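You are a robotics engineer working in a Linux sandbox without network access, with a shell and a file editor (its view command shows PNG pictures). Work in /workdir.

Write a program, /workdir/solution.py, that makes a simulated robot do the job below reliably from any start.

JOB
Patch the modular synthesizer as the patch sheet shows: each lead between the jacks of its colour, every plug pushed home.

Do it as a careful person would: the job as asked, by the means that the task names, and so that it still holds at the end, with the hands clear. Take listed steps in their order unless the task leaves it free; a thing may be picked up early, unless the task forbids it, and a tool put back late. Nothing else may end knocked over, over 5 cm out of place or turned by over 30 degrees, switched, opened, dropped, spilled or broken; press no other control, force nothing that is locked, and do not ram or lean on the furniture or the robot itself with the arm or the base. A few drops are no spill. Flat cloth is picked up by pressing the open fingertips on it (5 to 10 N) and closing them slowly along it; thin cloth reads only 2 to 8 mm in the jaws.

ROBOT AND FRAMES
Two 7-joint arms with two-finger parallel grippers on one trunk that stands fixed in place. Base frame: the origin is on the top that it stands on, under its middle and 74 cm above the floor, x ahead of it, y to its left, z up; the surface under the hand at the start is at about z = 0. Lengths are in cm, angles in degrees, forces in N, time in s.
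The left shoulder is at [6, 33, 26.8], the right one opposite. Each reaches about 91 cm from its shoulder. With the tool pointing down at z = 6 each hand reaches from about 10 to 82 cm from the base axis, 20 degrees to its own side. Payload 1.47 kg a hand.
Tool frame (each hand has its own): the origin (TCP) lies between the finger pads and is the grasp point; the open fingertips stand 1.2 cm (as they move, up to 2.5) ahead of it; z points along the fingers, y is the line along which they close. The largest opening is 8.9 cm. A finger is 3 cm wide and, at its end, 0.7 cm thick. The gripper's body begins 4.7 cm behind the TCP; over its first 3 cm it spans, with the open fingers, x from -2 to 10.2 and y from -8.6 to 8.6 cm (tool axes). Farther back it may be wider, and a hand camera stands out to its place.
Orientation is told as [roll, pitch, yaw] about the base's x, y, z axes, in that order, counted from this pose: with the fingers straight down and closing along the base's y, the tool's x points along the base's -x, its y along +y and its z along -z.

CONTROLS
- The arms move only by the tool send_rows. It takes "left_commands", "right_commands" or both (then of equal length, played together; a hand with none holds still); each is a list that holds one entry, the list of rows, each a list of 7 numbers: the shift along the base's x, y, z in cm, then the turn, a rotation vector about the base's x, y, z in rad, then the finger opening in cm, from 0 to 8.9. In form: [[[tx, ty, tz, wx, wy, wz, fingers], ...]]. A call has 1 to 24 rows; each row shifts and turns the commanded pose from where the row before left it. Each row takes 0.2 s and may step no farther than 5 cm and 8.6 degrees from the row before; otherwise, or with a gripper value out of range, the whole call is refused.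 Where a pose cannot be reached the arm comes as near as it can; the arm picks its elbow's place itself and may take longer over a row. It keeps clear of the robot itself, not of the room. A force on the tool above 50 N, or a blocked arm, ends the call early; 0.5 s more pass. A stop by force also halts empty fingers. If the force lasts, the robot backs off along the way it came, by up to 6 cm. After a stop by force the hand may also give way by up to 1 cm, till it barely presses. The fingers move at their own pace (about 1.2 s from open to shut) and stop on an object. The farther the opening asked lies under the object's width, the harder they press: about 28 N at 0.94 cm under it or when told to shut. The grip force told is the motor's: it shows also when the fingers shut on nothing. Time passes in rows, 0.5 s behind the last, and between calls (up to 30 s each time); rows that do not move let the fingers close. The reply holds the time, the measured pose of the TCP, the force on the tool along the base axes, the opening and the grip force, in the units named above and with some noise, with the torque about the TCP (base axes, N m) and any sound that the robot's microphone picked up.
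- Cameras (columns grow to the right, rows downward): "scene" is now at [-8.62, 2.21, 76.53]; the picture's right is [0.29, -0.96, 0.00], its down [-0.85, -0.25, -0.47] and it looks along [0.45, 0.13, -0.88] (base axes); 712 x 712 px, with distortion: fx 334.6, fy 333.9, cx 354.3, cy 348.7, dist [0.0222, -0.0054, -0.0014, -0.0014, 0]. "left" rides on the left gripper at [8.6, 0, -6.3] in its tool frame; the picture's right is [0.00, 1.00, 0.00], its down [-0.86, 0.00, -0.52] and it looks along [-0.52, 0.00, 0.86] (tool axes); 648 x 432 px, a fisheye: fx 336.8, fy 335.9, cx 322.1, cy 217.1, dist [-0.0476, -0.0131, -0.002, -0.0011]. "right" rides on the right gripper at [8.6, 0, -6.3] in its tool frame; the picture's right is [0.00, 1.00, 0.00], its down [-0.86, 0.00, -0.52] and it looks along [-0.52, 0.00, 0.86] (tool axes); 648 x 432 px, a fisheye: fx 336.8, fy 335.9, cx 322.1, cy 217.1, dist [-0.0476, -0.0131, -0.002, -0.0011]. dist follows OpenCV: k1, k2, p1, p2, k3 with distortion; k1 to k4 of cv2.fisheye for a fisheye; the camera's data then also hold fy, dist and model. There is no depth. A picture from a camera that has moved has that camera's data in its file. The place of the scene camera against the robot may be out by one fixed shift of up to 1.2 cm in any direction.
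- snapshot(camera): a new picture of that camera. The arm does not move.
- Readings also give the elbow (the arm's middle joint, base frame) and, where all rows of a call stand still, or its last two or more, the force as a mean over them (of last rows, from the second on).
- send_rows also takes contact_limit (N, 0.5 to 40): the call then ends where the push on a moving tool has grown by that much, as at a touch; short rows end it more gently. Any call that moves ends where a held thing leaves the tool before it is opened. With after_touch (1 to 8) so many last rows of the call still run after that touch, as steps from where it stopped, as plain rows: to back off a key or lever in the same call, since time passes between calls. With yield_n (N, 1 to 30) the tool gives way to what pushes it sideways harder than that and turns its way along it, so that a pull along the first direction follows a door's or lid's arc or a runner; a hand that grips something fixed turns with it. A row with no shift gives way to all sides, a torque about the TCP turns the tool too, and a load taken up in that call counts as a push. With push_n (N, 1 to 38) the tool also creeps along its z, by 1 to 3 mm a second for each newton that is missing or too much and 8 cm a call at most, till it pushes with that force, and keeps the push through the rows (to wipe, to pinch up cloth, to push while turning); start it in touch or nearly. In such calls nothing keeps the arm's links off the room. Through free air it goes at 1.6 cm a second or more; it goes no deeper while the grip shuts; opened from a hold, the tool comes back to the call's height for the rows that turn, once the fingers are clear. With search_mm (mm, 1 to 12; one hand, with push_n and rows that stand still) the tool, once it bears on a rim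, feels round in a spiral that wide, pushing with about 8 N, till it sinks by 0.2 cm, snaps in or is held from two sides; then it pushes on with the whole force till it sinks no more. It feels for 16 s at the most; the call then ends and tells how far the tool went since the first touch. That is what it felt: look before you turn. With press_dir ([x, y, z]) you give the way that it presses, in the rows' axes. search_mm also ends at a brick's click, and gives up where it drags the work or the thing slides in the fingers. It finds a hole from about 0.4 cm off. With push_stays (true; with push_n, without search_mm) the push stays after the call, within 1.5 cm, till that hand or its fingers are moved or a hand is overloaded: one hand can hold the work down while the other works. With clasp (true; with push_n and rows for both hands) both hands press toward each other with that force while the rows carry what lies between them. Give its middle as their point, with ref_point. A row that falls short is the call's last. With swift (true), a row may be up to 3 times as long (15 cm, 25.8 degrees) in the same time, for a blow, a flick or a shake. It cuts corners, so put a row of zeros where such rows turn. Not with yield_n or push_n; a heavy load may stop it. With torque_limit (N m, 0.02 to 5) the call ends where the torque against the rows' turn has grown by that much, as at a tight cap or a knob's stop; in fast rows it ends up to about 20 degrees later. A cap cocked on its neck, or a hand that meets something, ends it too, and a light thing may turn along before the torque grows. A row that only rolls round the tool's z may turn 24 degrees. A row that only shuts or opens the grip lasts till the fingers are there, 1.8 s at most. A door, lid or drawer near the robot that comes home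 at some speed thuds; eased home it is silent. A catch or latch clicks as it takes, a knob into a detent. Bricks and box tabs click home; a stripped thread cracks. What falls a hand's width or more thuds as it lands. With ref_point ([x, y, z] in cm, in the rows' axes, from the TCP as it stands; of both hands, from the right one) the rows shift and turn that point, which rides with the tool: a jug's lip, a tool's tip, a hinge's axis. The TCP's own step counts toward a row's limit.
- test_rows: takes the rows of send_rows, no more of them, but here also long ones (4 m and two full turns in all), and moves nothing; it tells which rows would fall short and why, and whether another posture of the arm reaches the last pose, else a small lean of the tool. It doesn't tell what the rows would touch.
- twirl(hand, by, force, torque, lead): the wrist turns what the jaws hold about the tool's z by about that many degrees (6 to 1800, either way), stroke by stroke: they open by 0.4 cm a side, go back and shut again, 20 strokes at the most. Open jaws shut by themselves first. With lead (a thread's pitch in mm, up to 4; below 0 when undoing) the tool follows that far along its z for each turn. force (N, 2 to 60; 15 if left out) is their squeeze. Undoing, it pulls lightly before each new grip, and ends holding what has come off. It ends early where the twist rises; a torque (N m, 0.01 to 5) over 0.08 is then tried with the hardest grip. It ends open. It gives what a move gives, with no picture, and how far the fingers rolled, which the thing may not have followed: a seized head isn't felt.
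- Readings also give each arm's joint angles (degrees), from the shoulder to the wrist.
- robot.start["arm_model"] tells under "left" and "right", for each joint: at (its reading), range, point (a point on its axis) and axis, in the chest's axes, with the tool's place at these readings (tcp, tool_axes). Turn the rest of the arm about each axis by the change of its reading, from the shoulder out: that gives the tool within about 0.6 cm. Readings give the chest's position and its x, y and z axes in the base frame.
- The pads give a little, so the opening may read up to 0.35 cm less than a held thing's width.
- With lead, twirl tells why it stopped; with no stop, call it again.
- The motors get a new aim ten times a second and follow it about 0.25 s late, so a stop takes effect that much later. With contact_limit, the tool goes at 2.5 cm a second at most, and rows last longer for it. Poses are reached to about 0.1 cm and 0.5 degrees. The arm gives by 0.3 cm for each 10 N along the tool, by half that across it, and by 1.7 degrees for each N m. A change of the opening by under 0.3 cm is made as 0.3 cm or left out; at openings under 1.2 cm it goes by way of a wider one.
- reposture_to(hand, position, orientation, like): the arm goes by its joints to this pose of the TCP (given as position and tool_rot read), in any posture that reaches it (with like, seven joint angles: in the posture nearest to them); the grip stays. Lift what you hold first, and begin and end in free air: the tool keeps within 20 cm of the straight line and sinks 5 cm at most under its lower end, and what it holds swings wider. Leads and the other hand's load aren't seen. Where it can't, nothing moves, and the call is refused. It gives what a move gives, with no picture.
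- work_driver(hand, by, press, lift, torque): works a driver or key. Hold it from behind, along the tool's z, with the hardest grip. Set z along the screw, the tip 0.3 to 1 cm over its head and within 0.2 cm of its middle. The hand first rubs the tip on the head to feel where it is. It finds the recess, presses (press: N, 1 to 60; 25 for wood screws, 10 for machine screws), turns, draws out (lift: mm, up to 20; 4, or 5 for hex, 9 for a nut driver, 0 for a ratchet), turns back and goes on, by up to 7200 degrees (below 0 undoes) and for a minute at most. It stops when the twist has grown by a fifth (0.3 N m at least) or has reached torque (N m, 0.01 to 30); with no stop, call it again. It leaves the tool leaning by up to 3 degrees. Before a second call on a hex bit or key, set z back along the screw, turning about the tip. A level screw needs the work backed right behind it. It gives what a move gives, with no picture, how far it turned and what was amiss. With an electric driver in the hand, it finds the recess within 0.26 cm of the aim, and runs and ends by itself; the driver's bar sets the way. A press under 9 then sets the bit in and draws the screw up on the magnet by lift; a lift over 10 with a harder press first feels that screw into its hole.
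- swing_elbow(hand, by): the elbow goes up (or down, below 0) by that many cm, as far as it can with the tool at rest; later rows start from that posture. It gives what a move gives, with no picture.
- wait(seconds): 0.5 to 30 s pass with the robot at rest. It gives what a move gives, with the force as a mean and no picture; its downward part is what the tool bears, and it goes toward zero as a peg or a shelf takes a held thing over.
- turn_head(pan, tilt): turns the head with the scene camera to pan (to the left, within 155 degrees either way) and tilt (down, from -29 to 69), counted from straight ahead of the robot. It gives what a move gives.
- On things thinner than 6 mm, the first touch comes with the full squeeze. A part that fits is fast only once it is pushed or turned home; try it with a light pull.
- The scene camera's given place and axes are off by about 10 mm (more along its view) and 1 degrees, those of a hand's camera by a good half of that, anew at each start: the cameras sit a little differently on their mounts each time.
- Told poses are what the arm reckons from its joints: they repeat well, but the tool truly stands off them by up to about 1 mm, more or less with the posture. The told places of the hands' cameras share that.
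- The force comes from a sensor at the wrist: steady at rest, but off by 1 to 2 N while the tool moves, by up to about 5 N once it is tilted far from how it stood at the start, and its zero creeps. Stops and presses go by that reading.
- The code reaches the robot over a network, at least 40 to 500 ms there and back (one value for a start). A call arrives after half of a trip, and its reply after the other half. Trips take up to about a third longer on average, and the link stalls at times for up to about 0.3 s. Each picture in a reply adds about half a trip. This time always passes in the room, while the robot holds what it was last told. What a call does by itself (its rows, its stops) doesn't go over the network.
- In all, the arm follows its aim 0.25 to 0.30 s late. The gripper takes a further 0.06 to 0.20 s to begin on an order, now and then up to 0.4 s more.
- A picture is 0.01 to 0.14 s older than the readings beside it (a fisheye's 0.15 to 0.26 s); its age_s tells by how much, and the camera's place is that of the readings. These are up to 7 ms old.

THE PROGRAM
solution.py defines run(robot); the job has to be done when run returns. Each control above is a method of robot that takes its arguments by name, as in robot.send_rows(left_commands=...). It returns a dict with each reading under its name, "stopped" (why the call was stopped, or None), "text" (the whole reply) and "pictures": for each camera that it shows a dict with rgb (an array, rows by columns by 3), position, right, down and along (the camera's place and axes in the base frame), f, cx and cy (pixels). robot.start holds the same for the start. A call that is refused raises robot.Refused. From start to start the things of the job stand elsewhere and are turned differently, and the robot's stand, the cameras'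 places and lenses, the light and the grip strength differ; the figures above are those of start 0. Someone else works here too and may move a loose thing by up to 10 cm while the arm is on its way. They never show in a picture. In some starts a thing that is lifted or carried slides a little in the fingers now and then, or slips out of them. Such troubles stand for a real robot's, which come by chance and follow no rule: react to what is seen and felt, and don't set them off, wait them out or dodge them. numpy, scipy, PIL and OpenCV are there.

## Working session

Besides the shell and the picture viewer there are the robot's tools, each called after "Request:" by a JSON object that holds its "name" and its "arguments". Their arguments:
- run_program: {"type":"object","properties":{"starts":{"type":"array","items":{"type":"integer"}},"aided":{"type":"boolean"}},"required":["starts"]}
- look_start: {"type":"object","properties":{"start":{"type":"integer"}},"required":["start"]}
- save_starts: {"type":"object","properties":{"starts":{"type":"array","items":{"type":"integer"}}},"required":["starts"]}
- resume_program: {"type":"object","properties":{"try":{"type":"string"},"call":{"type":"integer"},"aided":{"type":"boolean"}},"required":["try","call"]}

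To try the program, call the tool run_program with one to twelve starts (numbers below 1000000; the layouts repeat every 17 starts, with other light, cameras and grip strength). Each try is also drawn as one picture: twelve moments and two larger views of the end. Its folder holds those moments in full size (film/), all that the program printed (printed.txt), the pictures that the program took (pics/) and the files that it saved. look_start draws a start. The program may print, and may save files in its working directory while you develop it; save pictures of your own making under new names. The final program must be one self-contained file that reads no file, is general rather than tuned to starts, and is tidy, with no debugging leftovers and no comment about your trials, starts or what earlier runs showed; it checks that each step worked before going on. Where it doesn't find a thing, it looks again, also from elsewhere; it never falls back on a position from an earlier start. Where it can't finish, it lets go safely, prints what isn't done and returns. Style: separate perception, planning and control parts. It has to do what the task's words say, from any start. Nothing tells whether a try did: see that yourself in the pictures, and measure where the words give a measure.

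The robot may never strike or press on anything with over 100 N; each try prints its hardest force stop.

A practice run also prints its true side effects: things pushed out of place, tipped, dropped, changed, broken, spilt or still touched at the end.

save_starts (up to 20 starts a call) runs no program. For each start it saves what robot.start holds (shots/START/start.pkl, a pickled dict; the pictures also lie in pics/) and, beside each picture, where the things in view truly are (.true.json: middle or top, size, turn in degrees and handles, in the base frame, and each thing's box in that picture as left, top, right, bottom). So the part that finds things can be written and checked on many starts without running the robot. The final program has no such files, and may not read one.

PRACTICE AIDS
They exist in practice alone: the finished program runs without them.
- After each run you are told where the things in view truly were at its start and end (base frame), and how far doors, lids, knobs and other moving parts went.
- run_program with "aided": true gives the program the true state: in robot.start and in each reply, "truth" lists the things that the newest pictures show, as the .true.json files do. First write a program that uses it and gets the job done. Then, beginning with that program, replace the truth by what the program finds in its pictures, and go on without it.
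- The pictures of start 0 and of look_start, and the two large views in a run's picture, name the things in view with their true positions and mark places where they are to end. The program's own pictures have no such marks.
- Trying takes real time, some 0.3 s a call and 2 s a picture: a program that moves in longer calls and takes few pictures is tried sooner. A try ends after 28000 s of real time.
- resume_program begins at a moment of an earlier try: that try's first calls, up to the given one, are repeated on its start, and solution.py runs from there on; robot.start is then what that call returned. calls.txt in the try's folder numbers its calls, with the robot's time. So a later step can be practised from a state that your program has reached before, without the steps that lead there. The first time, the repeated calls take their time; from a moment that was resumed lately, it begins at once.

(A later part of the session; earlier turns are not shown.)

Request:
{"name": "run_program", "arguments": {"starts": [2,4,7,9], "aided": true}}

```text
start 2: the program crashed; ended at 18 s after 8 calls; force stops 0; side effects: none; picture: runs/015_start2/film.png
truly, at the start (base frame, cm): red patch lead middle [25.4, 65.5, 0.8]; red plug middle [15.6, 67.5, 1.1], turned -90.0 degrees; red plug middle [15.6, 63.5, 1.1], turned -90.0 degrees; yellow patch lead middle [25.4, 57.5, 0.8]; yellow plug middle [15.6, 59.5, 1.1], turned -90.0 degrees; yellow plug middle [15.6, 55.5, 1.1], turned -90.0 degrees; green patch lead middle [22.5, 6.6, 0.8]; green plug middle [12.7, 8.2, 1.1], turned -87.0 degrees; green plug middle [12.9, 4.2, 1.1], turned -87.0 degrees; blue patch lead middle [22.9, -1.4, 0.8]; blue plug middle [13.1, 0.2, 1.1], turned -87.0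 degrees; blue plug middle [13.3, -3.8, 1.1], turned -87.0 degrees; purple patch lead middle [23.3, -9.3, 0.8]; purple plug middle [13.5, -7.8, 1.1], turned -87.0 degrees; purple plug middle [13.6, -11.8, 1.1], turned -87.0 degrees; teal t-shirt middle [27.2, 83.2, 4.8], its own corners (two of the hem, then the upper outer ends) [[28.1, 73.8, 0.7], [25.3, 84.2, 0.6], [40.2, 75.1, 1.6], [21.3, 76.3, 0.5]], the middle of its top edge [30.5, 94.2, 0.9], 12% lying open
truly, at the end (base frame, cm): red patch lead middle [25.4, 65.5, 0.8]; red plug middle [15.6, 67.5, 1.1], turned -90.0 degrees; red plug middle [15.6, 63.5, 1.1], turned -90.0 degrees; yellow patch lead middle [25.4, 57.5, 0.8]; yellow plug middle [15.6, 59.5, 1.1], turned -90.0 degrees; yellow plug middle [15.6, 55.5, 1.1], turned -90.0 degrees; green patch lead middle [22.5, 6.6, 0.8]; green plug middle [12.7, 8.2, 1.1], turned -87.0 degrees; green plug middle [12.9, 4.2, 1.1], turned -87.0 degrees; blue patch lead middle [22.9, -1.4, 0.8]; blue plug middle [13.1, 0.2, 1.1], turned -87.0 degrees; blue plug middle [13.3, -3.8, 1.1], turned -87.0 degrees; purple patch lead middle [23.3, -9.3, 0.8]; purple plug middle [13.5, -7.8, 1.1], turned -87.0 degrees; purple plug middle [13.6, -11.8, 1.1], turned -87.0 degrees; modular synthesizer middle [21.1, 33.3, 3.3], turned -89.0 degrees
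cpu 5.7 t 17.5
Traceback (most recent call last):
  File "solution.py", line 1625, in run
    try: _run(_R)
         ~~~~^^^^
  File "solution.py", line 1570, in run
    Job(robot).do()
    ~~~~~~~~~~~~~^^
  File "solution.py", line 1559, in do
    self.patch = self.scout.survey()
                 ~~~~~~~~~~~~~~~~~^^
  File "solution.py", line 1610, in g
    try: out = f(*a, **k); note['out'] = _plain(out); return out
               ~^^^^^^^^^
  File "solution.py", line 1272, in survey
    self.calibrate("right")
    ~~~~~~~~~~~~~~^^^^^^^^^
  File "solution.py", line 1610, in g
    try: out = f(*a, **k); note['out'] = _plain(out); return out
               ~^^^^^^^^^
  File "solution.py", line 1253, in calibrate
    if arms.go(**{hand: viewing(arms.mounts[hand], target, *angles)})]
       ~~~~~~~^^^^^^^^^^^^^^^^^^^^^^^^^^^^^^^^^^^^^^^^^^^^^^^^^^^^^^^
  File "solution.py", line 1127, in go
    self.follow(found[0])
    ~~~~~~~~~~~^^^^^^^^^^
  File "solution.py", line 1116, in follow
    raise Mishap(f"the {hand} hand did not get where it should")
<run_path>.Mishap: the right hand did not get where it should

start 4: the program ran to its end; ended at 923 s after 688 calls; force stops 0; side effects: synth red lead is still touched; picture: runs/015_start4/film.png
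truly, at the start (base frame, cm): red patch lead middle [25.4, 55.5, 0.8]; red plug middle [15.7, 57.5, 1.1], turned -90.0 degrees; red plug middle [15.7, 53.5, 1.1], turned -90.0 degrees; yellow patch lead middle [25.4, 47.5, 0.8]; yellow plug middle [15.7, 49.5, 1.1], turned -90.0 degrees; yellow plug middle [15.7, 45.5, 1.1], turned -90.0 degrees; green patch lead middle [24.9, -3.3, 0.8]; green plug middle [15.1, -1.6, 1.1], turned -88.0 degrees; green plug middle [15.2, -5.6, 1.1], turned -88.0 degrees; blue patch lead middle [25.1, -11.3, 0.8]; blue plug middle [15.4, -9.6, 1.1], turned -88.0 degrees; blue plug middle [15.5, -13.6, 1.1], turned -88.0 degrees; purple patch lead middle [25.4, -19.3, 0.8]; purple plug middle [15.6, -17.6, 1.1], turned -88.0 degrees; purple plug middle [15.7, -21.6, 1.1], turned -88.0 degrees; teal t-shirt middle [27.3, 73.2, 4.8], its own corners (two of the hem, then the upper outer ends) [[28.1, 63.8, 0.7], [25.4, 74.2, 0.6], [40.2, 65.1, 1.6], [21.3, 66.3, 0.5]], the middle of its top edge [30.5, 84.2, 0.9], 12% lying open
truly, at the end (base frame, cm): red patch lead middle [16.6, 32.0, 13.6]; red plug middle [17.9, 25.6, 6.4], turned -16.0 degrees; red plug middle [22.7, 36.4, 6.4], turned 107.0 degrees; yellow patch lead middle [16.4, 27.5, 8.1]; yellow plug middle [18.6, 36.6, 6.4], turned 106.0 degrees; yellow plug middle [21.5, 19.7, 6.4], turned -67.0 degrees; green patch lead middle [15.3, 18.0, 5.4]; green plug middle [20.1, 23.2, 6.0], turned -94.0 degrees; green plug middle [21.1, 14.2, 6.4], turned 77.0 degrees; blue patch lead middle [15.3, 13.5, 7.2]; blue plug middle [20.7, 8.7, 6.4], turned 78.0 degrees; blue plug middle [17.5, 20.0, 6.4], turned -175.0 degrees; purple patch lead middle [13.6, 11.6, 6.4]; purple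 plug middle [16.8, 8.9, 6.4], turned 77.0 degrees; purple plug middle [17.1, 14.5, 6.4], turned -175.0 degrees; modular synthesizer middle [22.5, 22.4, 3.3], turned -94.0 degrees
green: the free green plug does not show hanging still
green: the pin did not find its jack
green: the pin did not find its jack
green: the pin did not find its jack
green: the pin did not find its jack
green: the pin did not find its jack
green: the pin did not find its jack
green: the pin did not find its jack
green: the pin did not find its jack
green: the pin did not find its jack
green: the plug slipped out of the left hand
cpu 43.2 t 923.0

start 7: the program ran to its end; ended at 884 s after 677 calls; force stops 0; side effects: synth yellow lead a is still touched; synth yellow lead b is still touched; picture: runs/015_start7/film.png
truly, at the start (base frame, cm): red patch lead middle [29.5, 60.7, 0.8]; red plug middle [19.7, 62.5, 1.1], turned -89.0 degrees; red plug middle [19.8, 58.5, 1.1], turned -89.0 degrees; yellow patch lead middle [29.7, 52.7, 0.8]; yellow plug middle [19.9, 54.5, 1.1], turned -89.0 degrees; yellow plug middle [20.0, 50.5, 1.1], turned -89.0 degrees; green patch lead middle [30.4, 1.5, 0.8]; green plug middle [20.6, 3.5, 1.1], turned -90.0 degrees; green plug middle [20.6, -0.5, 1.1], turned -90.0 degrees; blue patch lead middle [30.4, -6.5, 0.8]; blue plug middle [20.6, -4.5, 1.1], turned -90.0 degrees; blue plug middle [20.6, -8.5, 1.1], turned -90.0 degrees; purple patch lead middle [30.4, -14.5, 0.8]; purple plug middle [20.6, -12.5, 1.1], turned -90.0 degrees; purple plug middle [20.6, -16.5, 1.1], turned -90.0 degrees; teal t-shirt middle [32.2, 78.2, 4.8], its own corners (two of the hem, then the upper outer ends) [[33.1, 68.8, 0.7], [30.3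, 79.2, 0.6], [45.2, 70.1, 1.6], [26.3, 71.3, 0.5]], the middle of its top edge [35.5, 89.2, 0.9], 12% lying open
truly, at the end (base frame, cm): red patch lead middle [29.5, 60.7, 0.8]; red plug middle [19.7, 62.5, 1.1], turned -89.0 degrees; red plug middle [19.8, 58.5, 1.1], turned -89.0 degrees; yellow patch lead middle [22.8, 31.0, 19.7]; yellow plug middle [24.9, 41.4, 17.8], turned 125.0 degrees; yellow plug middle [23.9, 24.5, 8.2], turned -93.0 degrees; green patch lead middle [30.4, 1.5, 0.8]; green plug middle [20.6, 3.5, 1.1], turned -90.0 degrees; green plug middle [20.6, -0.5, 1.1], turned -90.0 degrees; blue patch lead middle [19.3, 17.8, 7.2]; blue plug middle [25.3, 13.2, 6.4], turned 78.0 degrees; blue plug middle [21.0, 24.2, 6.4], turned -174.0 degrees; purple patch lead middle [17.8, 15.6, 6.5]; purple plug middle [21.3, 13.1, 6.4], turned 80.0 degrees; purple plug middle [21.1, 18.7, 6.5], turned -175.0 degrees; modular synthesizer middle [25.7, 27.1, 3.3], turned -88.0 degrees
yellow: the pin did not find its jack
yellow: the pin did not find its jack
yellow: the pin did not find its jack
yellow: the pin did not find its jack
yellow: the pin did not find its jack
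yellow: the pin did not find its jack
yellow: the pin did not find its jack
yellow: the pin did not find its jack
yellow: the pin did not find its jack
yellow: the pin did not find its jack
yellow: the pin did not find its jack
yellow: the pin did not find its jack
cpu 37.8 t 883.8

start 9: the program ran to its end; ended at 584 s after 317 calls; force stops 0; side effects: synth green lead a is still touched; picture: runs/015_start9/film.png
truly, at the start (base frame, cm): red patch lead middle [35.4, 60.4, 0.8]; red plug middle [25.7, 62.5, 1.1], turned -90.0 degrees; red plug middle [25.7, 58.5, 1.1], turned -90.0 degrees; yellow patch lead middle [35.4, 52.5, 0.8]; yellow plug middle [25.7, 54.5, 1.1], turned -90.0 degrees; yellow plug middle [25.7, 50.5, 1.1], turned -90.0 degrees; green patch lead middle [35.5, -0.9, 0.8]; green plug middle [26.1, 2.4, 1.1], turned -98.0 degrees; green plug middle [25.5, -1.5, 1.1], turned -98.0 degrees; blue patch lead middle [34.3, -8.8, 0.8]; blue plug middle [25.0, -5.5, 1.1], turned -98.0 degrees; blue plug middle [24.4, -9.5, 1.1], turned -98.0 degrees; purple patch lead middle [33.2, -16.7, 0.8]; purple plug middle [23.9, -13.4, 1.1], turned -98.0 degrees; purple plug middle [23.3, -17.4, 1.1], turned -98.0 degrees; modular synthesizer middle [32.3, 26.3, 3.3], turned -96.0 degrees
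truly, at the end (base frame, cm): red patch lead middle [26.0, 36.4, 8.6]; red plug middle [27.9, 29.6, 6.4], turned -26.0 degrees; red plug middle [33.0, 40.2, 6.4], turned 105.0 degrees; yellow patch lead middle [26.4, 31.6, 8.2]; yellow plug middle [29.1, 40.7, 6.4], turned 106.0 degrees; yellow plug middle [31.2, 23.7, 6.4], turned -82.0 degrees; green patch lead middle [34.3, -4.5, 34.1]; green plug middle [37.9, -3.4, 43.4], turned -37.0 degrees; green plug middle [34.4, -5.7, 17.9], turned -139.0 degrees; blue patch lead middle [24.6, 17.7, 7.3]; blue plug middle [30.0, 12.6, 6.4], turned 75.0 degrees; blue plug middle [27.2, 24.1, 6.4], turned -174.0 degrees; purple patch lead middle [22.8, 15.8, 6.5]; purple plug middle [26.0, 13.1, 6.4], turned 76.0 degrees; purple plug middle [26.6, 18.6, 6.4], turned -175.0 degrees; wide lead tray middle [32.0, -8.5, 0.5], turned -98.0 degrees
green: the free green plug does not show hanging still
green: the free green plug does not show hanging still
green: the free green plug does not show hanging still
green: the free green plug does not show hanging still
green: the free green plug does not show hanging still
green: the jacks do not show where they were
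green: the synthesizer was not found
green: the right hand did not get where it should
green: the left hand did not get where it should
green: the right hand did not get where it should
green: the free green plug does not show hanging still
green: the right hand did not get where it should
cpu 45.4 t 583.5
```

```bash
cd /workdir; ls -l --time-style=full-iso runs/015*/solution.py runs/015*/log.pkl | cut -c36-
```

```text
26-12-25 10:28:01.329598855 +0000 runs/015_start2/log.pkl
26-12-25 10:27:18.137821271 +0000 runs/015_start2/solution.py
26-12-25 11:27:53.283320890 +0000 runs/015_start4/log.pkl
26-12-25 10:27:17.010820766 +0000 runs/015_start4/solution.py
26-12-25 11:14:30.151288447 +0000 runs/015_start7/log.pkl
26-12-25 10:27:18.071871398 +0000 runs/015_start7/solution.py
26-12-25 10:58:15.779249087 +0000 runs/015_start9/log.pkl
26-12-25 10:27:18.287723262 +0000 runs/015_start9/solution.py
```

```bash
cd /workdir; ls; ls runs | tail -20; wc -l src/*; cat src/a_head.py
```

```text
build.sh
dev
pics
runs
shots
solution.py
src
start0
tmp
004_start14
005_start3
006_start3
007_start3
009_start3
010_start3
011_start3
012_start3
013_start0
013_start1
013_start14
013_start2
013_start4
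013_start5
014_start3
014_start5
015_start2
015_start4
015_start7
015_start9
  147 src/a_head.py
  424 src/b_see.py
  451 src/c_plan.py
  150 src/d_ctrl.py
  398 src/e_job.py
 1570 total
"""Patch a modular synthesizer as its patch sheet shows.

One hand picks a lead up by a plug and lets it hang, the other takes the
hanging plug, and each hand then pushes its plug home in its jack.
Lengths are in cm, angles in degrees, forces in N.
"""
import itertools

import cv2
import numpy as np
from scipy.optimize import least_squares
from scipy.spatial.distance import cdist
from scipy.spatial.transform import Rotation

# =============================================================================
# Shapes of the things and of the gripper
# =============================================================================

HANDS = ("left", "right")
OTHER = {"left": "right", "right": "left"}
SIDE = {"left": 1.0, "right": -1.0}
UP = np.array([0.0, 0.0, 1.0])

# Hue and usual strength of each colour of lead.
COLOURS = {"red": (3.0, 0.68), "yellow": (47.0, 0.68), "green": (125.0, 0.48),
           "blue": (223.0, 0.55), "purple": (282.0, 0.42)}

# A plug is told by the middle of its barrel's front face and the way its pin points.
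PIN, BARREL, TAIL = 1.4, 2.7, 1.0
BARREL_R = 0.55
LYING_HEIGHT = 1.05

# A jack is (column, row): columns from the left, row 0 the upper and farther one.
JACKS = list(itertools.product(range(6), range(2)))
COLUMN_PITCH, ROW_PITCH, PANEL_HEIGHT = 5.554, 4.0, 5.3
KNOB_BEHIND, KNOB_HEIGHT = 5.6, 1.3

# The sheet: right of its middle (u) and up its slope (v).
SHEET_SIZE, SHEET_LEAN = (42.0, 29.7), 27.0
SHEET_PITCH, SHEET_ROWS, SHEET_KNOBS, SHEET_FRAME = 6.55, (19.3, 13.9), 23.8, (12.0, 26.8)

# The two corners of a fingertip in the tool frame: off and on the camera's side.
HEEL, TOE = np.array([-1.5, 0.0, 2.42]), np.array([1.5, 0.0, 2.45])


class Mishap(Exception):
    """A step did not work out; the job may go on from what is found then."""


def unit(vector):
    return np.asarray(vector, float) / np.linalg.norm(vector)


def heading(angle):
    return np.array([np.cos(np.radians(angle)), np.sin(np.radians(angle)), 0.0])


def bearing(vector):
    return np.degrees(np.arctan2(vector[1], vector[0]))


def wrapped(angle):
    return (angle + 180.0) % 360.0 - 180.0


def turn(yaw, pitch=0.0):
    (cy, sy, _), (cp, sp, _) = heading(yaw), heading(pitch)
    return np.array([[cy * cp, -sy, cy * sp], [sy * cp, cy, sy * sp], [-sp, 0.0, cp]])


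def tool_axes(pose):
    """The tool's axes at a pose, which is [x, y, z, yaw, pitch]."""
    return turn(pose[3], pose[4]) * [-1.0, 1.0, -1.0]


def pose_with(tool_point, at, yaw, pitch):
    """The pose that brings a point of the tool frame to a place."""
    pose = np.array([0.0, 0.0, 0.0, yaw, pitch])
    pose[:3] = at - tool_axes(pose) @ tool_point
    return pose


def shifted(pose, shift):
    return pose + np.r_[shift, 0.0, 0.0]


class Plug:
    def __init__(self, front, way):
        self.front, self.way = np.asarray(front, float), unit(way)

    def behind(self, distance):
        """The point on the axis so far behind the barrel's front."""
        return self.front - np.multiply.outer(distance, self.way)

    @property
    def tip(self):
        return self.behind(-PIN)

    def in_base(self, place, axes):
        return Plug(place + axes @ self.front, axes @ self.way)

    def in_tool(self, place, axes):
        """As the closed pads hold it: in the plane between them."""
        flat = np.array([1.0, 0.0, 1.0])
        return Plug((self.front - place) @ axes * flat, self.way @ axes * flat)

    @property
    def slant(self):
        """Of a held plug: its angle from the fingers toward the camera."""
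        return np.degrees(np.arctan2(self.way[0], self.way[2]))


class Panel:
    """The synthesizer's panel, told by the middle of its field of jacks."""

    def __init__(self, middle, yaw):
        self.middle, self.yaw = np.asarray(middle, float), yaw

    def point(self, back, left, up=0.0):
        return self.middle + np.stack(np.broadcast_arrays(back, left, up), axis=-1) @ turn(self.yaw).T

    def jack(self, jack):
        return self.point((0.5 - jack[1]) * ROW_PITCH, (2.5 - jack[0]) * COLUMN_PITCH)

    def carries(self, place):
        back, left, _ = (place - self.middle) @ turn(self.yaw)
        return -4.5 < back < 9.7 and abs(left) < 18.0

    def knob(self, column):
        return self.point(ROW_PITCH / 2 + KNOB_BEHIND, (2.5 - column) * COLUMN_PITCH)


class Sheet:
    """The patch sheet, told by the middle of its lower edge."""

    def __init__(self, foot, yaw):
        self.foot, self.yaw = np.asarray(foot, float), yaw
        self.back, left, self.up = turn(yaw, SHEET_LEAN).T
        self.right = -left

    def point(self, u, v):
        return self.foot + np.multiply.outer(u, self.right) + np.multiply.outer(v, self.up)

    def disc(self, jack):
        return (jack[0] - 2.5) * SHEET_PITCH, SHEET_ROWS[jack[1]]
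```

```bash
cd /workdir; cat src/e_job.py
```

```text
class Scout:
    """Takes the cameras to where the things show, and keeps what is known of them."""

    REST = {"left": (22.0, 72.0, 40.0, -45.0, 0.0), "right": (30.0, -28.0, 40.0, -90.0, 0.0)}
    OVERVIEWS = [("right", (30.0, -2.0, 38.0, 0.0, 15.0)), ("right", (32.0, 14.0, 40.0, 0.0, 15.0)),
                 ("left", (32.0, 40.0, 40.0, -90.0, 0.0)), ("right", (34.0, 5.0, 42.0, -90.0, 0.0))]
    # Yaw, pitch and distance of the views of the jacks that a camera is calibrated by.
    CALIBRATION = {"right": [(0.0, 20.0, 23.0), (-90.0, 5.0, 20.0), (-180.0, -28.0, 19.0), (-215.0, 0.0, 20.0)],
                   "left": [(-40.0, 30.0, 23.0), (-100.0, -15.0, 20.0), (-180.0, -28.0, 19.0), (-150.0, -5.0, 22.0)]}
    # Where to look for a lead: the hand, the place behind and left of the panel's middle, and the yaw.
    SEARCHES = [("right", -1.0, -30.0, 0.0), ("left", -1.0, 30.0, 0.0), ("right", 2.0, -8.0, 0.0),
                ("left", 2.0, 10.0, -60.0), ("right", 12.0, -28.0, 0.0), ("right", -8.0, -14.0, -160.0),
                ("right", 3.0, -50.0, -60.0), ("left", 12.0, 25.0, -40.0), ("right", 15.0, -5.0, -90.0)]

    def __init__(self, arms):
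        self.arms, self.room = arms, arms.planner.room
        self.panel, self.seated = None, {}
        self.last_seen, self.searched = {}, []

    def rest(self, hand):
        pose = np.array(self.REST[hand])
        if self.arms.held[hand] is None and np.linalg.norm(self.arms.pose(hand)[:3] - pose[:3]) > 3.0:
            self.arms.bring(hand, pose)

    def view_from(self, hand, pose):
        """What an empty hand's camera shows from a pose, or None if it cannot get there."""
        if self.arms.held[hand]:
            return None
        if not self.arms.bring(hand, np.array(pose)):
            self.rest(OTHER[hand])
            if not self.arms.bring(hand, np.array(pose)):
                return None
        self.arms.wait(0.5)
        return self.arms.look(hand)

    def place_synth(self, panel):
        self.panel = panel
        self.room.put_synth(panel, self.seated)

    def fitted_to(self, views, panel, mount=None):
        fitted = fit_panel(views, panel, mount, [jack for jack in JACKS if jack not in self.seated])
        return fitted if fitted and modules_agree(views[0], fitted[0]) else None

    def find_synth(self):
        for hand, pose in self.OVERVIEWS:
            self.rest(OTHER[hand])
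            view = self.view_from(hand, pose)
            rough = view and find_panel(view)
            if rough:
                return self.place_synth(rough)
        raise Mishap("the synthesizer was not found")

    def confirm_panel(self, view):
        """Corrects the panel's pose from a close view; tells if it still stands about where it stood."""
        fitted = self.fitted_to([view], self.panel)
        if fitted:
            self.place_synth(fitted[0])
        return fitted is not None

    def sheet_views(self):
        for left, yaw in ((-14.0, 0.0), (-24.0, 10.0), (-6.0, -15.0)):
            yield self.view_from("right", np.r_[28.0, self.panel.middle[1] + left, 36.0, yaw, -30.0])
        self.rest("right")
        yield self.arms.look("scene")

    def read_sheet(self):
        for view in filter(None, self.sheet_views()):
            sheet = find_sheet(view, self.panel)
            patch = sheet and read_patch(view, sheet)
            if patch:
                self.room.put_sheet(sheet)
                return patch
        raise Mishap("the patch sheet could not be read")

    def calibrate(self, hand):
        """Learns the place and the colour cast of a hand's camera from the jacks, seen from several sides."""
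        arms = self.arms
        for _ in range(3):
            target = self.panel.point(0.5, 8.0 * SIDE[hand])
            views = [arms.look(hand) for angles in self.CALIBRATION[hand]
                     if arms.go(**{hand: viewing(arms.mounts[hand], target, *angles)})]
            first = self.fitted_to(views[:1], self.panel) if views else None
            rough = Panel(np.r_[first[0].middle[:2], PANEL_HEIGHT], first[0].yaw) if first else self.panel
            fitted = len(views) >= 3 and self.fitted_to(views, rough, arms.mounts[hand])
            if fitted:
                self.place_synth(fitted[0])
                arms.mounts[hand], arms.gains[hand] = fitted[1], arms.gains[hand] * neutral_gain(views, fitted[0])
                return
            self.find_synth()
            self.rest(OTHER[hand])
        raise Mishap(f"the {hand} camera could not be calibrated")

    def survey(self):
        """Finds the synthesizer, gets the cameras ready and gives the patch that the sheet shows."""
        self.room.put("near", [45.0, 20.0, 0.0], np.eye(3), [27.0, 90.0, 14.0])
        self.room.put("far", [75.0, 20.0, 0.0], np.eye(3), [32.0, 90.0, 28.0])
        self.find_synth()
        patch = self.read_sheet()
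        del self.room.boxes["near"], self.room.boxes["far"]
        self.calibrate("right")
        self.arms.bring("right", self.search_pose(self.SEARCHES[0]))
        self.calibrate("left")
        return patch

    def search_pose(self, search):
        hand, back, left, yaw = search
        return viewing(self.arms.mounts[hand], self.panel.point(back, left, -4.0), yaw, 35.0, 29.0)

    def find_lead(self, colour):
        """The lying plugs of a lead from a fresh look, the one farther from the edge of its group first."""
        def distance(search):
            if colour not in self.last_seen:
                return self.searched.count(search)
            return np.linalg.norm((self.panel.point(*search[1:3]) - self.last_seen[colour]) * [0.3, 1.0, 0.0])

        for search in sorted(self.SEARCHES, key=distance):
            view = self.view_from(search[0], self.search_pose(search))
            if view is None:
                continue
            self.searched.append(search)
            seen = {each: find_lying(view, each, self.panel.point(*search[1:3]), 22.0, self.panel)
                    for each in COLOURS if each not in self.seated.values()}
            self.last_seen.update({each: plugs[0].front for each, plugs in seen.items() if plugs})
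            if seen[colour]:
                middle = self.panel.point(0.0, 31.0 * np.sign(self.last_seen[colour][1] - self.panel.middle[1]))
                return sorted(seen[colour], key=lambda plug: abs(plug.front[1] - middle[1]))
        raise Mishap(f"the {colour} lead was not found")

    def missing(self):
        """The jacks in which the plug that was pushed home does not show any more."""
        doubtful = set(self.seated)
        for hand, left, yaw, pitch in (("right", -3.0, 0.0, 0.0), ("right", -3.0, -180.0, 0.0),
                                       ("left", 5.0, -110.0, 10.0), ("right", -6.0, -70.0, 10.0)):
            self.rest(OTHER[hand])
            view = self.view_from(hand, viewing(self.arms.mounts[hand], self.panel.point(0.0, left), yaw, pitch, 36.0))
            if view:
                doubtful = {jack for jack in doubtful if stands_in(view, self.seated[jack], self.panel.jack(jack)) < 0.6}
            if not doubtful:
                break
        return doubtful


class Skills:
    """The steps of patching a lead. Each checks its outcome and raises Mishap if that is not as it should be."""

    def __init__(self, arms, scout):
        self.arms, self.scout, self.planner = arms, scout, arms.planner

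    def check_grip(self, hand, colour, view):
        """Corrects the grip by how the plug shows between the fingers."""
        grip = self.arms.held[hand]
        ends = barrel_ends(view, colour, grip.in_base(*view.tool_frame))
        if ends is not None:
            self.arms.held[hand] = Plug(grip.behind(ends[0]), grip.way)

    def close_on(self, hand, colour, plug):
        width = self.arms.fingers(hand, 0.0)
        if not 0.25 < width < 1.6:
            self.arms.fingers(hand, TAKE_OPENING)
            raise Mishap(f"the {hand} hand missed the {colour} plug")
        self.arms.held[hand] = plug.in_tool(*self.arms.frame(hand)) if width > 0.9 else lying_grip(90.0)

    # ---- Picking a lead up

    def pick(self, colour, skip):
        arms, panel = self.arms, self.scout.panel
        plugs = self.scout.find_lead(colour)
        plans = list(itertools.islice(pick_plans(self.planner, arms.state(), plugs, panel), skip + 1))
        if not plans:
            raise Mishap(f"the {colour} lead lies out of reach")
        hand, aimed, grip, approach = plans[-1]
        arms.approach(hand, PICK_OPENING, approach)
        seen = find_lying(arms.look(hand), colour, aimed.front, 6.0, panel)
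        plug = min(seen, key=lambda other: np.linalg.norm(other.front - aimed.front), default=None)
        if plug is None or np.linalg.norm(plug.front - aimed.front) > 1.8 or plug.way @ aimed.way < 0.96:
            raise Mishap(f"the {colour} plug is not where it was")
        arms.lead(hand, [shifted(pick_pose(plug, grip), 1.0 * UP)], 1.5, 0)
        if not arms.touch(hand, -2.2 * UP, 0.2, 3.0):
            raise Mishap(f"nothing was felt under the {colour} plug")
        place, axes = arms.frame(hand)
        ground = min((place + axes @ corner)[2] for corner in (HEEL, TOE))
        arms.nudge(hand, 0.12 * UP)
        self.close_on(hand, colour, Plug(np.r_[plug.front[:2], min(ground + BARREL_R, plug.front[2] + 0.1)], plug.way))
        arms.lead(hand, [shifted(arms.pose(hand), 6.0 * UP)], 2.0)
        self.check_grip(hand, colour, arms.look(hand))

    def unplug(self, hand, colour, jack):
        arms, scout = self.arms, self.scout
        plan = unplug_plan(self.planner, arms.state(), hand, jack, scout.panel.jack(jack))
        if plan is None:
            raise Mishap(f"the {hand} hand cannot get at the {colour} plug")
        arms.approach(hand, RELEASE_OPENING, plan[1])
        scout.confirm_panel(arms.look(hand))
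        plug = Plug(scout.panel.jack(jack), -UP)
        arms.lead(hand, [grasp_pose(plug, upright_grip(), plan[0][3])], 1.5)
        del scout.seated[jack]
        scout.place_synth(scout.panel)
        self.close_on(hand, colour, plug)
        arms.lead(hand, [shifted(arms.pose(hand), 6.0 * UP)], 0.6)

    # ---- Taking its other end

    def hang(self, holder, skip):
        """Holds the lead up so that the other hand can get at its free plug."""
        arms, taker, panel = self.arms, OTHER[holder], self.scout.panel
        arms.raise_elbows([taker])
        for make_room in (lambda: None, lambda: arms.bring(taker, waiting(taker, panel)), lambda: self.scout.rest(taker)):
            make_room()
            plans = (ways for ways, after in hang_plans(self.planner, arms.state(), holder, panel)
                     if take_plan(self.planner, after, taker, free_plug(after[holder].pose, arms.held[holder])))
            plans = list(itertools.islice(plans, skip + 1))
            if plans:
                return arms.follow(plans[-1], still=0)
        raise Mishap("no place was found to hold the lead up")

    def take_other_end(self, holder, colour, skip):
        arms, taker, grip = self.arms, OTHER[holder], upright_grip()
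        self.hang(holder, skip)
        plug = free_plug(arms.pose(holder), arms.held[holder])
        plan = take_plan(self.planner, arms.state(), taker, plug)
        if plan is None:
            raise Mishap(f"the {taker} hand cannot get at the free {colour} plug")
        yaw, approach = plan
        arms.approach(taker, TAKE_OPENING, approach)
        views = [arms.look(taker)]
        plug = find_hanging(views[0], colour, plug.behind(BARREL / 2), 10.0)
        if plug and arms.go(**{taker: toward_hanging(grasp_pose(Plug(plug.front, -UP), grip, yaw))[1]}):
            views.append(arms.look(taker))
        plug = len(views) == 2 and triangulate(views, colour, plug)
        if not plug:
            raise Mishap(f"the free {colour} plug does not show hanging still")
        arms.lead(taker, toward_hanging(grasp_pose(plug, grip, yaw))[2:], 2.0)
        self.close_on(taker, colour, plug)
        self.check_grip(taker, colour, arms.look(taker))

    def let_go(self, hand):
        """Lets one of a lead's two held plugs go, so that it hangs from the other hand."""
        arms, keeper = self.arms, OTHER[hand]
        spot = np.array([34.0, self.scout.panel.middle[1] - 33.0, 0.0])
        for height, drop in ((36.0, 0.0), (40.0, 14.0)):
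            arms.go(**{keeper: np.r_[spot + height * UP, 180.0 + 20.0 * SIDE[keeper], 0.0],
                       hand: np.r_[spot + [0.0, 16.0 * SIDE[hand], height - drop], 180.0 + 40.0 * SIDE[hand], -20.0]})
        arms.fingers(hand, 4.5)
        arms.go(**{hand: shifted(arms.pose(hand), [0.0, 10.0 * SIDE[hand], 6.0])})

    def lay_down(self, hand):
        """Lowers a held lead onto the table beside the synthesizer, or as far as it can, and lets it go."""
        arms = self.arms
        pose = np.r_[self.scout.panel.point(2.0, -30.0)[:2], 36.0, 180.0 + 20.0 * SIDE[hand], 0.0]
        if arms.go(**{hand: pose}):
            arms.go(**{hand: shifted(pose, [4.0, -6.0, -29.0])})
        arms.touch(hand, -4.5 * UP, 0.4, 3.0)
        arms.fingers(hand, 4.5)
        arms.go(**{hand: shifted(arms.pose(hand), 15.0 * UP)})

    # ---- Plugging in

    def enter(self, hand, place):
        """Tries the pin at the jack and round it till it sinks in."""
        arms = self.arms
        arms.nudge(hand, place + 0.7 * UP - arms.plug(hand).tip)
        for offset in search_offsets(arms.pose(hand)[3]):
            arms.nudge(hand, place + offset + 0.35 * UP - arms.plug(hand).tip)
            arms.touch(hand, -1.1 * UP, 0.16, 6.0)
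            if place[2] - arms.plug(hand).tip[2] > 0.3:
                return
            arms.nudge(hand, 0.5 * UP)
        raise Mishap("the pin did not find its jack")

    def push(self, hand):
        """Pushes in small steps, giving way to side forces; tells if the plug snapped in."""
        arms, force, since = self.arms, np.zeros(3), len(self.arms.sounds)
        zero = arms.reading(hand, "ft_force")
        for _ in range(10):
            arms.nudge(hand, np.r_[0.025 * force[:2], -0.45 if force[2] < 5.0 else -0.27])
            force = arms.reading(hand, "ft_force") - zero
            if arms.heard("snap", since) or force[2] > 26.0:
                break
        arms.nudge(hand, 0.04 * force[2] * UP)
        return arms.heard("snap", since)

    def push_home(self, hand, colour, place):
        """Pushes the plug home, with a new grip higher up if it slides in the fingers."""
        arms = self.arms
        for _ in range(2):
            if self.push(hand):
                return
            arms.fingers(hand, RELEASE_OPENING)
            plug = Plug(place + 0.5 * UP, -UP)
            arms.lead(hand, [grasp_pose(plug, upright_grip(), arms.pose(hand)[3])], 1.0)
            self.close_on(hand, colour, plug)
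        if not self.push(hand):
            raise Mishap(f"the {colour} plug did not snap in")

    def insert(self, hand, colour, jack):
        arms, scout, partner = self.arms, self.scout, OTHER[hand]
        arms.raise_elbows(each for each in HANDS if arms.held[each])
        ways = insertion_plan(self.planner, arms.state(), hand, scout.panel.jack(jack))
        if ways is None:
            raise Mishap(f"the {hand} hand cannot get the {colour} plug to its jack")
        arms.follow(ways)
        view = arms.look(hand)
        self.check_grip(hand, colour, view)
        if not is_usable(arms.held[hand]):
            return
        if not scout.confirm_panel(view):
            raise PanelLost("the jacks do not show where they were")
        self.enter(hand, scout.panel.jack(jack))
        self.push_home(hand, colour, scout.panel.jack(jack))
        scout.seated[jack] = colour
        scout.place_synth(scout.panel)
        arms.fingers(hand, RELEASE_OPENING)
        pose = backed(arms.pose(hand), 5.0)
        poses = [pose, shifted(pose, [2.0, 5.0 * SIDE[hand], 14.0])]
        if arms.held[partner]:
            poses.append(self.planner.wound(arms.state(), hand, waiting(hand, scout.panel)))
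        while len(poses) > 1 and not self.planner.trial(arms.state(), {hand: poses}, without=[jack]):
            poses.pop()
        arms.follow({hand: poses}, still=0)


class PanelLost(Mishap):
    """The synthesizer does not stand where it stood."""


class Job:
    """Patches lead after lead, choosing each next step by what the hands hold and what is home."""

    def __init__(self, robot):
        self.planner = Planner(robot.start)
        self.arms = Arms(robot, self.planner)
        self.scout = Scout(self.arms)
        self.skills = Skills(self.arms, self.scout)
        self.patch = {}

    def holding(self):
        return [hand for hand in HANDS if self.arms.held[hand]]

    def empty_jacks(self, colour):
        """From the right to the left, the nearer row first."""
        return sorted((jack for jack in self.patch[colour] if jack not in self.scout.seated), reverse=True)

    def step(self, colour, failures):
        holding, empty = self.holding(), self.empty_jacks(colour)
        usable = [hand for hand in holding if is_usable(self.arms.held[hand])]
        home = [jack for jack in self.patch[colour] if jack not in empty]
        self.planner.anchor = self.scout.panel.jack(home[0]) + (BARREL + TAIL) * UP if home else None
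        if len(usable) == len(empty):
            self.skills.insert(usable[-1], colour, empty[0])
        elif len(holding) == 2:
            self.skills.let_go(next(hand for hand in holding if hand not in usable))
        elif home:
            self.skills.unplug(OTHER[holding[0]] if holding else "right", colour, home[0])
        elif holding:
            self.scout.last_seen[colour] = self.arms.pose(holding[0])[:3]
            self.skills.take_other_end(holding[0], colour, failures % 3)
        else:
            self.skills.pick(colour, max(0, failures - 1) % 6)

    def recover(self, mishap):
        """Lifts the hands clear of the work, and finds the synthesizer again if it has moved."""
        self.arms.wait(1.0)
        for hand in HANDS:
            if self.arms.pose(hand)[2] < 14.0:
                self.arms.lead(hand, [shifted(self.arms.pose(hand), 7.0 * UP)], 1.5)
        if isinstance(mishap, PanelLost):
            if len(self.holding()) == 2:
                self.skills.let_go("right")
            self.scout.find_synth()

    def patch_lead(self, colour):
        failures, mishap = 0, None
        for _ in range(14):
            if not self.empty_jacks(colour):
                break
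            try:
                if mishap:
                    pending, mishap = mishap, None
                    self.recover(pending)
                self.step(colour, failures)
            except Mishap as error:
                print(f"{colour}: {error}")
                failures, mishap = failures + 1, error
        self.planner.anchor = None

    def do(self):
        self.patch = self.scout.survey()
        for colour in lead_order(self.patch):
            self.patch_lead(colour)
            if self.empty_jacks(colour):
                return
        print("missing", self.scout.missing())
        for hand in HANDS:
            self.scout.rest(hand)


def run(robot):
    Job(robot).do()
```

```bash
cd /workdir; cat src/d_ctrl.py
```

```text
# =============================================================================
# Control
# =============================================================================

class Arms:
    """Moves the two arms, keeps their readings and takes pictures."""

    def __init__(self, robot, planner):
        self.robot, self.planner = robot, planner
        self.readings = robot.start
        self.opening = {hand: min(8.9, robot.start[hand + "_gripper_width"]) for hand in HANDS}
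        self.held = {hand: None for hand in HANDS}
        self.yaw = {hand: 0.0 for hand in HANDS}
        self.mounts = {hand: Mount.told(robot.start["pictures"][hand], *self.frame(hand)) for hand in HANDS}
        self.gains = {camera: np.ones(3) for camera in (*HANDS, "scene")}
        self.sounds = []

    def reading(self, hand, name):
        return np.array(self.readings[f"{hand}_{name}"], float)

    def frame(self, hand):
        angles = Rotation.from_euler("xyz", self.reading(hand, "tool_rot"), degrees=True)
        return self.reading(hand, "position"), angles.as_matrix() * [-1.0, 1.0, -1.0]

    def pose(self, hand):
        _, pitch, yaw = self.reading(hand, "tool_rot")
        return np.r_[self.reading(hand, "position"), self.yaw[hand] + wrapped(yaw - self.yaw[hand]), pitch]

    def state(self):
        return {hand: HandState(self.pose(hand), self.reading(hand, "joint angles"), self.opening[hand], self.held[hand])
                for hand in HANDS}

    def plug(self, hand):
        """The held plug in the base frame."""
        return self.held[hand].in_base(*self.frame(hand))

    def heard(self, sound, since):
        return any(sound in line for line in self.sounds[since:])

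    def note(self, reply):
        """Keeps a call's readings and tells why it was stopped, if it was."""
        self.readings = reply
        self.sounds += [line for line in reply["text"].splitlines() if line.startswith("heard")]
        for hand in HANDS:
            if self.held[hand] and self.reading(hand, "gripper_width") < 0.2:
                self.held[hand] = None
                raise Mishap(f"the plug slipped out of the {hand} hand")
        return reply["stopped"]

    def wait(self, seconds):
        self.note(self.robot.wait(seconds=seconds))

    def row(self, hand, shift=(0.0, 0.0, 0.0), spin=(0.0, 0.0, 0.0)):
        return [*shift, *spin, self.opening[hand]]

    def send(self, rows, **options):
        commands = {hand + "_commands": [np.asarray(some, float).tolist()] for hand, some in rows.items()}
        return self.note(self.robot.send_rows(**commands, **options))

    def nudge(self, hand, shift):
        rows = int(np.linalg.norm(shift) / 1.5) + 1
        stopped = self.send({hand: [self.row(hand, shift / rows)] * rows + [self.row(hand)]})
        if stopped:
            raise Mishap(stopped)

    def touch(self, hand, shift, step, force):
        """Moves slowly till the hand meets something; tells if it did."""
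        rows = int(np.ceil(np.linalg.norm(shift) / step))
        return self.send({hand: [self.row(hand, shift / rows)] * rows}, contact_limit=force) is not None

    def fingers(self, hand, opening):
        self.opening[hand], self.held[hand] = opening, None
        self.send({hand: [self.row(hand)]})
        return self.reading(hand, "gripper_width")

    def follow(self, ways, speed=4.0, still=1):
        """Leads the hands through waypoints and lets them come to rest."""
        starts = {hand: self.pose(hand) for hand in ways}
        poses, rows = sampled(starts, ways, speed), {}
        for hand, some in poses.items():
            axes = [self.frame(hand)[1]] + [tool_axes(pose) for pose in some[1:]]
            spins = [Rotation.from_matrix(b @ a.T).as_rotvec() for a, b in zip(axes, axes[1:])]
            spins[0] *= min(1.0, 0.149 / (np.linalg.norm(spins[0]) + 1e-9))
            rows[hand] = [self.row(hand, (b - a)[:3], spin) for a, b, spin in zip(some, some[1:], spins)]
            rows[hand] += [self.row(hand)] * still
        for first in range(0, len(next(iter(rows.values()))), 24):
            stopped = self.send({hand: some[first:first + 24] for hand, some in rows.items()})
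            self.yaw.update({hand: some[:first + 25][-1][3] for hand, some in poses.items()})
            if stopped:
                raise Mishap(stopped)
        for hand, some in poses.items():
            off = self.pose(hand) - some[-1]
            if np.linalg.norm(off[:3]) > 1.5 or np.abs(off[3:]).max() > 5.0:
                raise Mishap(f"the {hand} hand did not get where it should")

    def lead(self, hand, poses, speed=4.0, still=1):
        """Leads one hand through poses that are known to be free and near in yaw."""
        yaw = self.pose(hand)[3]
        self.follow({hand: [np.r_[pose[:3], yaw + wrapped(pose[3] - yaw), pose[4]] for pose in poses]}, speed, still)

    def go(self, **goals):
        """Takes the hands to poses by a free way; tells if there was one."""
        found = self.planner.route(self.state(), goals)
        if found:
            self.follow(found[0])
        return found is not None

    def swing(self, hand, pose):
        """Takes an empty hand to a pose by its joints, so that the arm ends upright; tells if it could."""
        after = self.planner.swing(self.state(), hand, pose)
        if after is None:
            return False
        try:
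            stopped = self.note(self.robot.reposture_to(
                hand=hand, position=pose[:3].tolist(), orientation=[0.0, float(pose[4]), float(wrapped(pose[3]))],
                like=after[hand].joints.tolist()))
        except self.robot.Refused:
            return False
        self.yaw[hand] = pose[3]
        if stopped:
            raise Mishap(stopped)
        return True

    def raise_elbows(self, hands):
        for hand in hands:
            rise = self.planner.elbow_rise(self.state(), hand)
            if rise > 2.0:
                try:
                    self.note(self.robot.swing_elbow(hand=hand, by=float(rise)))
                except self.robot.Refused:
                    pass

    def bring(self, hand, pose):
        """Takes an empty hand to a pose in free air, upright if it can; tells if it got there."""
        return self.swing(hand, pose) or self.go(**{hand: pose})

    def approach(self, hand, opening, plan):
        high, ways = plan
        if high is not None and not self.swing(hand, high):
            raise Mishap(f"the {hand} arm could not change its posture")
        self.opening[hand] = opening
        self.follow(ways)

    def look(self, camera):
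        picture = self.robot.snapshot(camera=camera)["pictures"][camera]
        if camera == "scene":
            return View(picture, self.gains[camera])
        return View(picture, self.gains[camera], self.mounts[camera], self.frame(camera))
```

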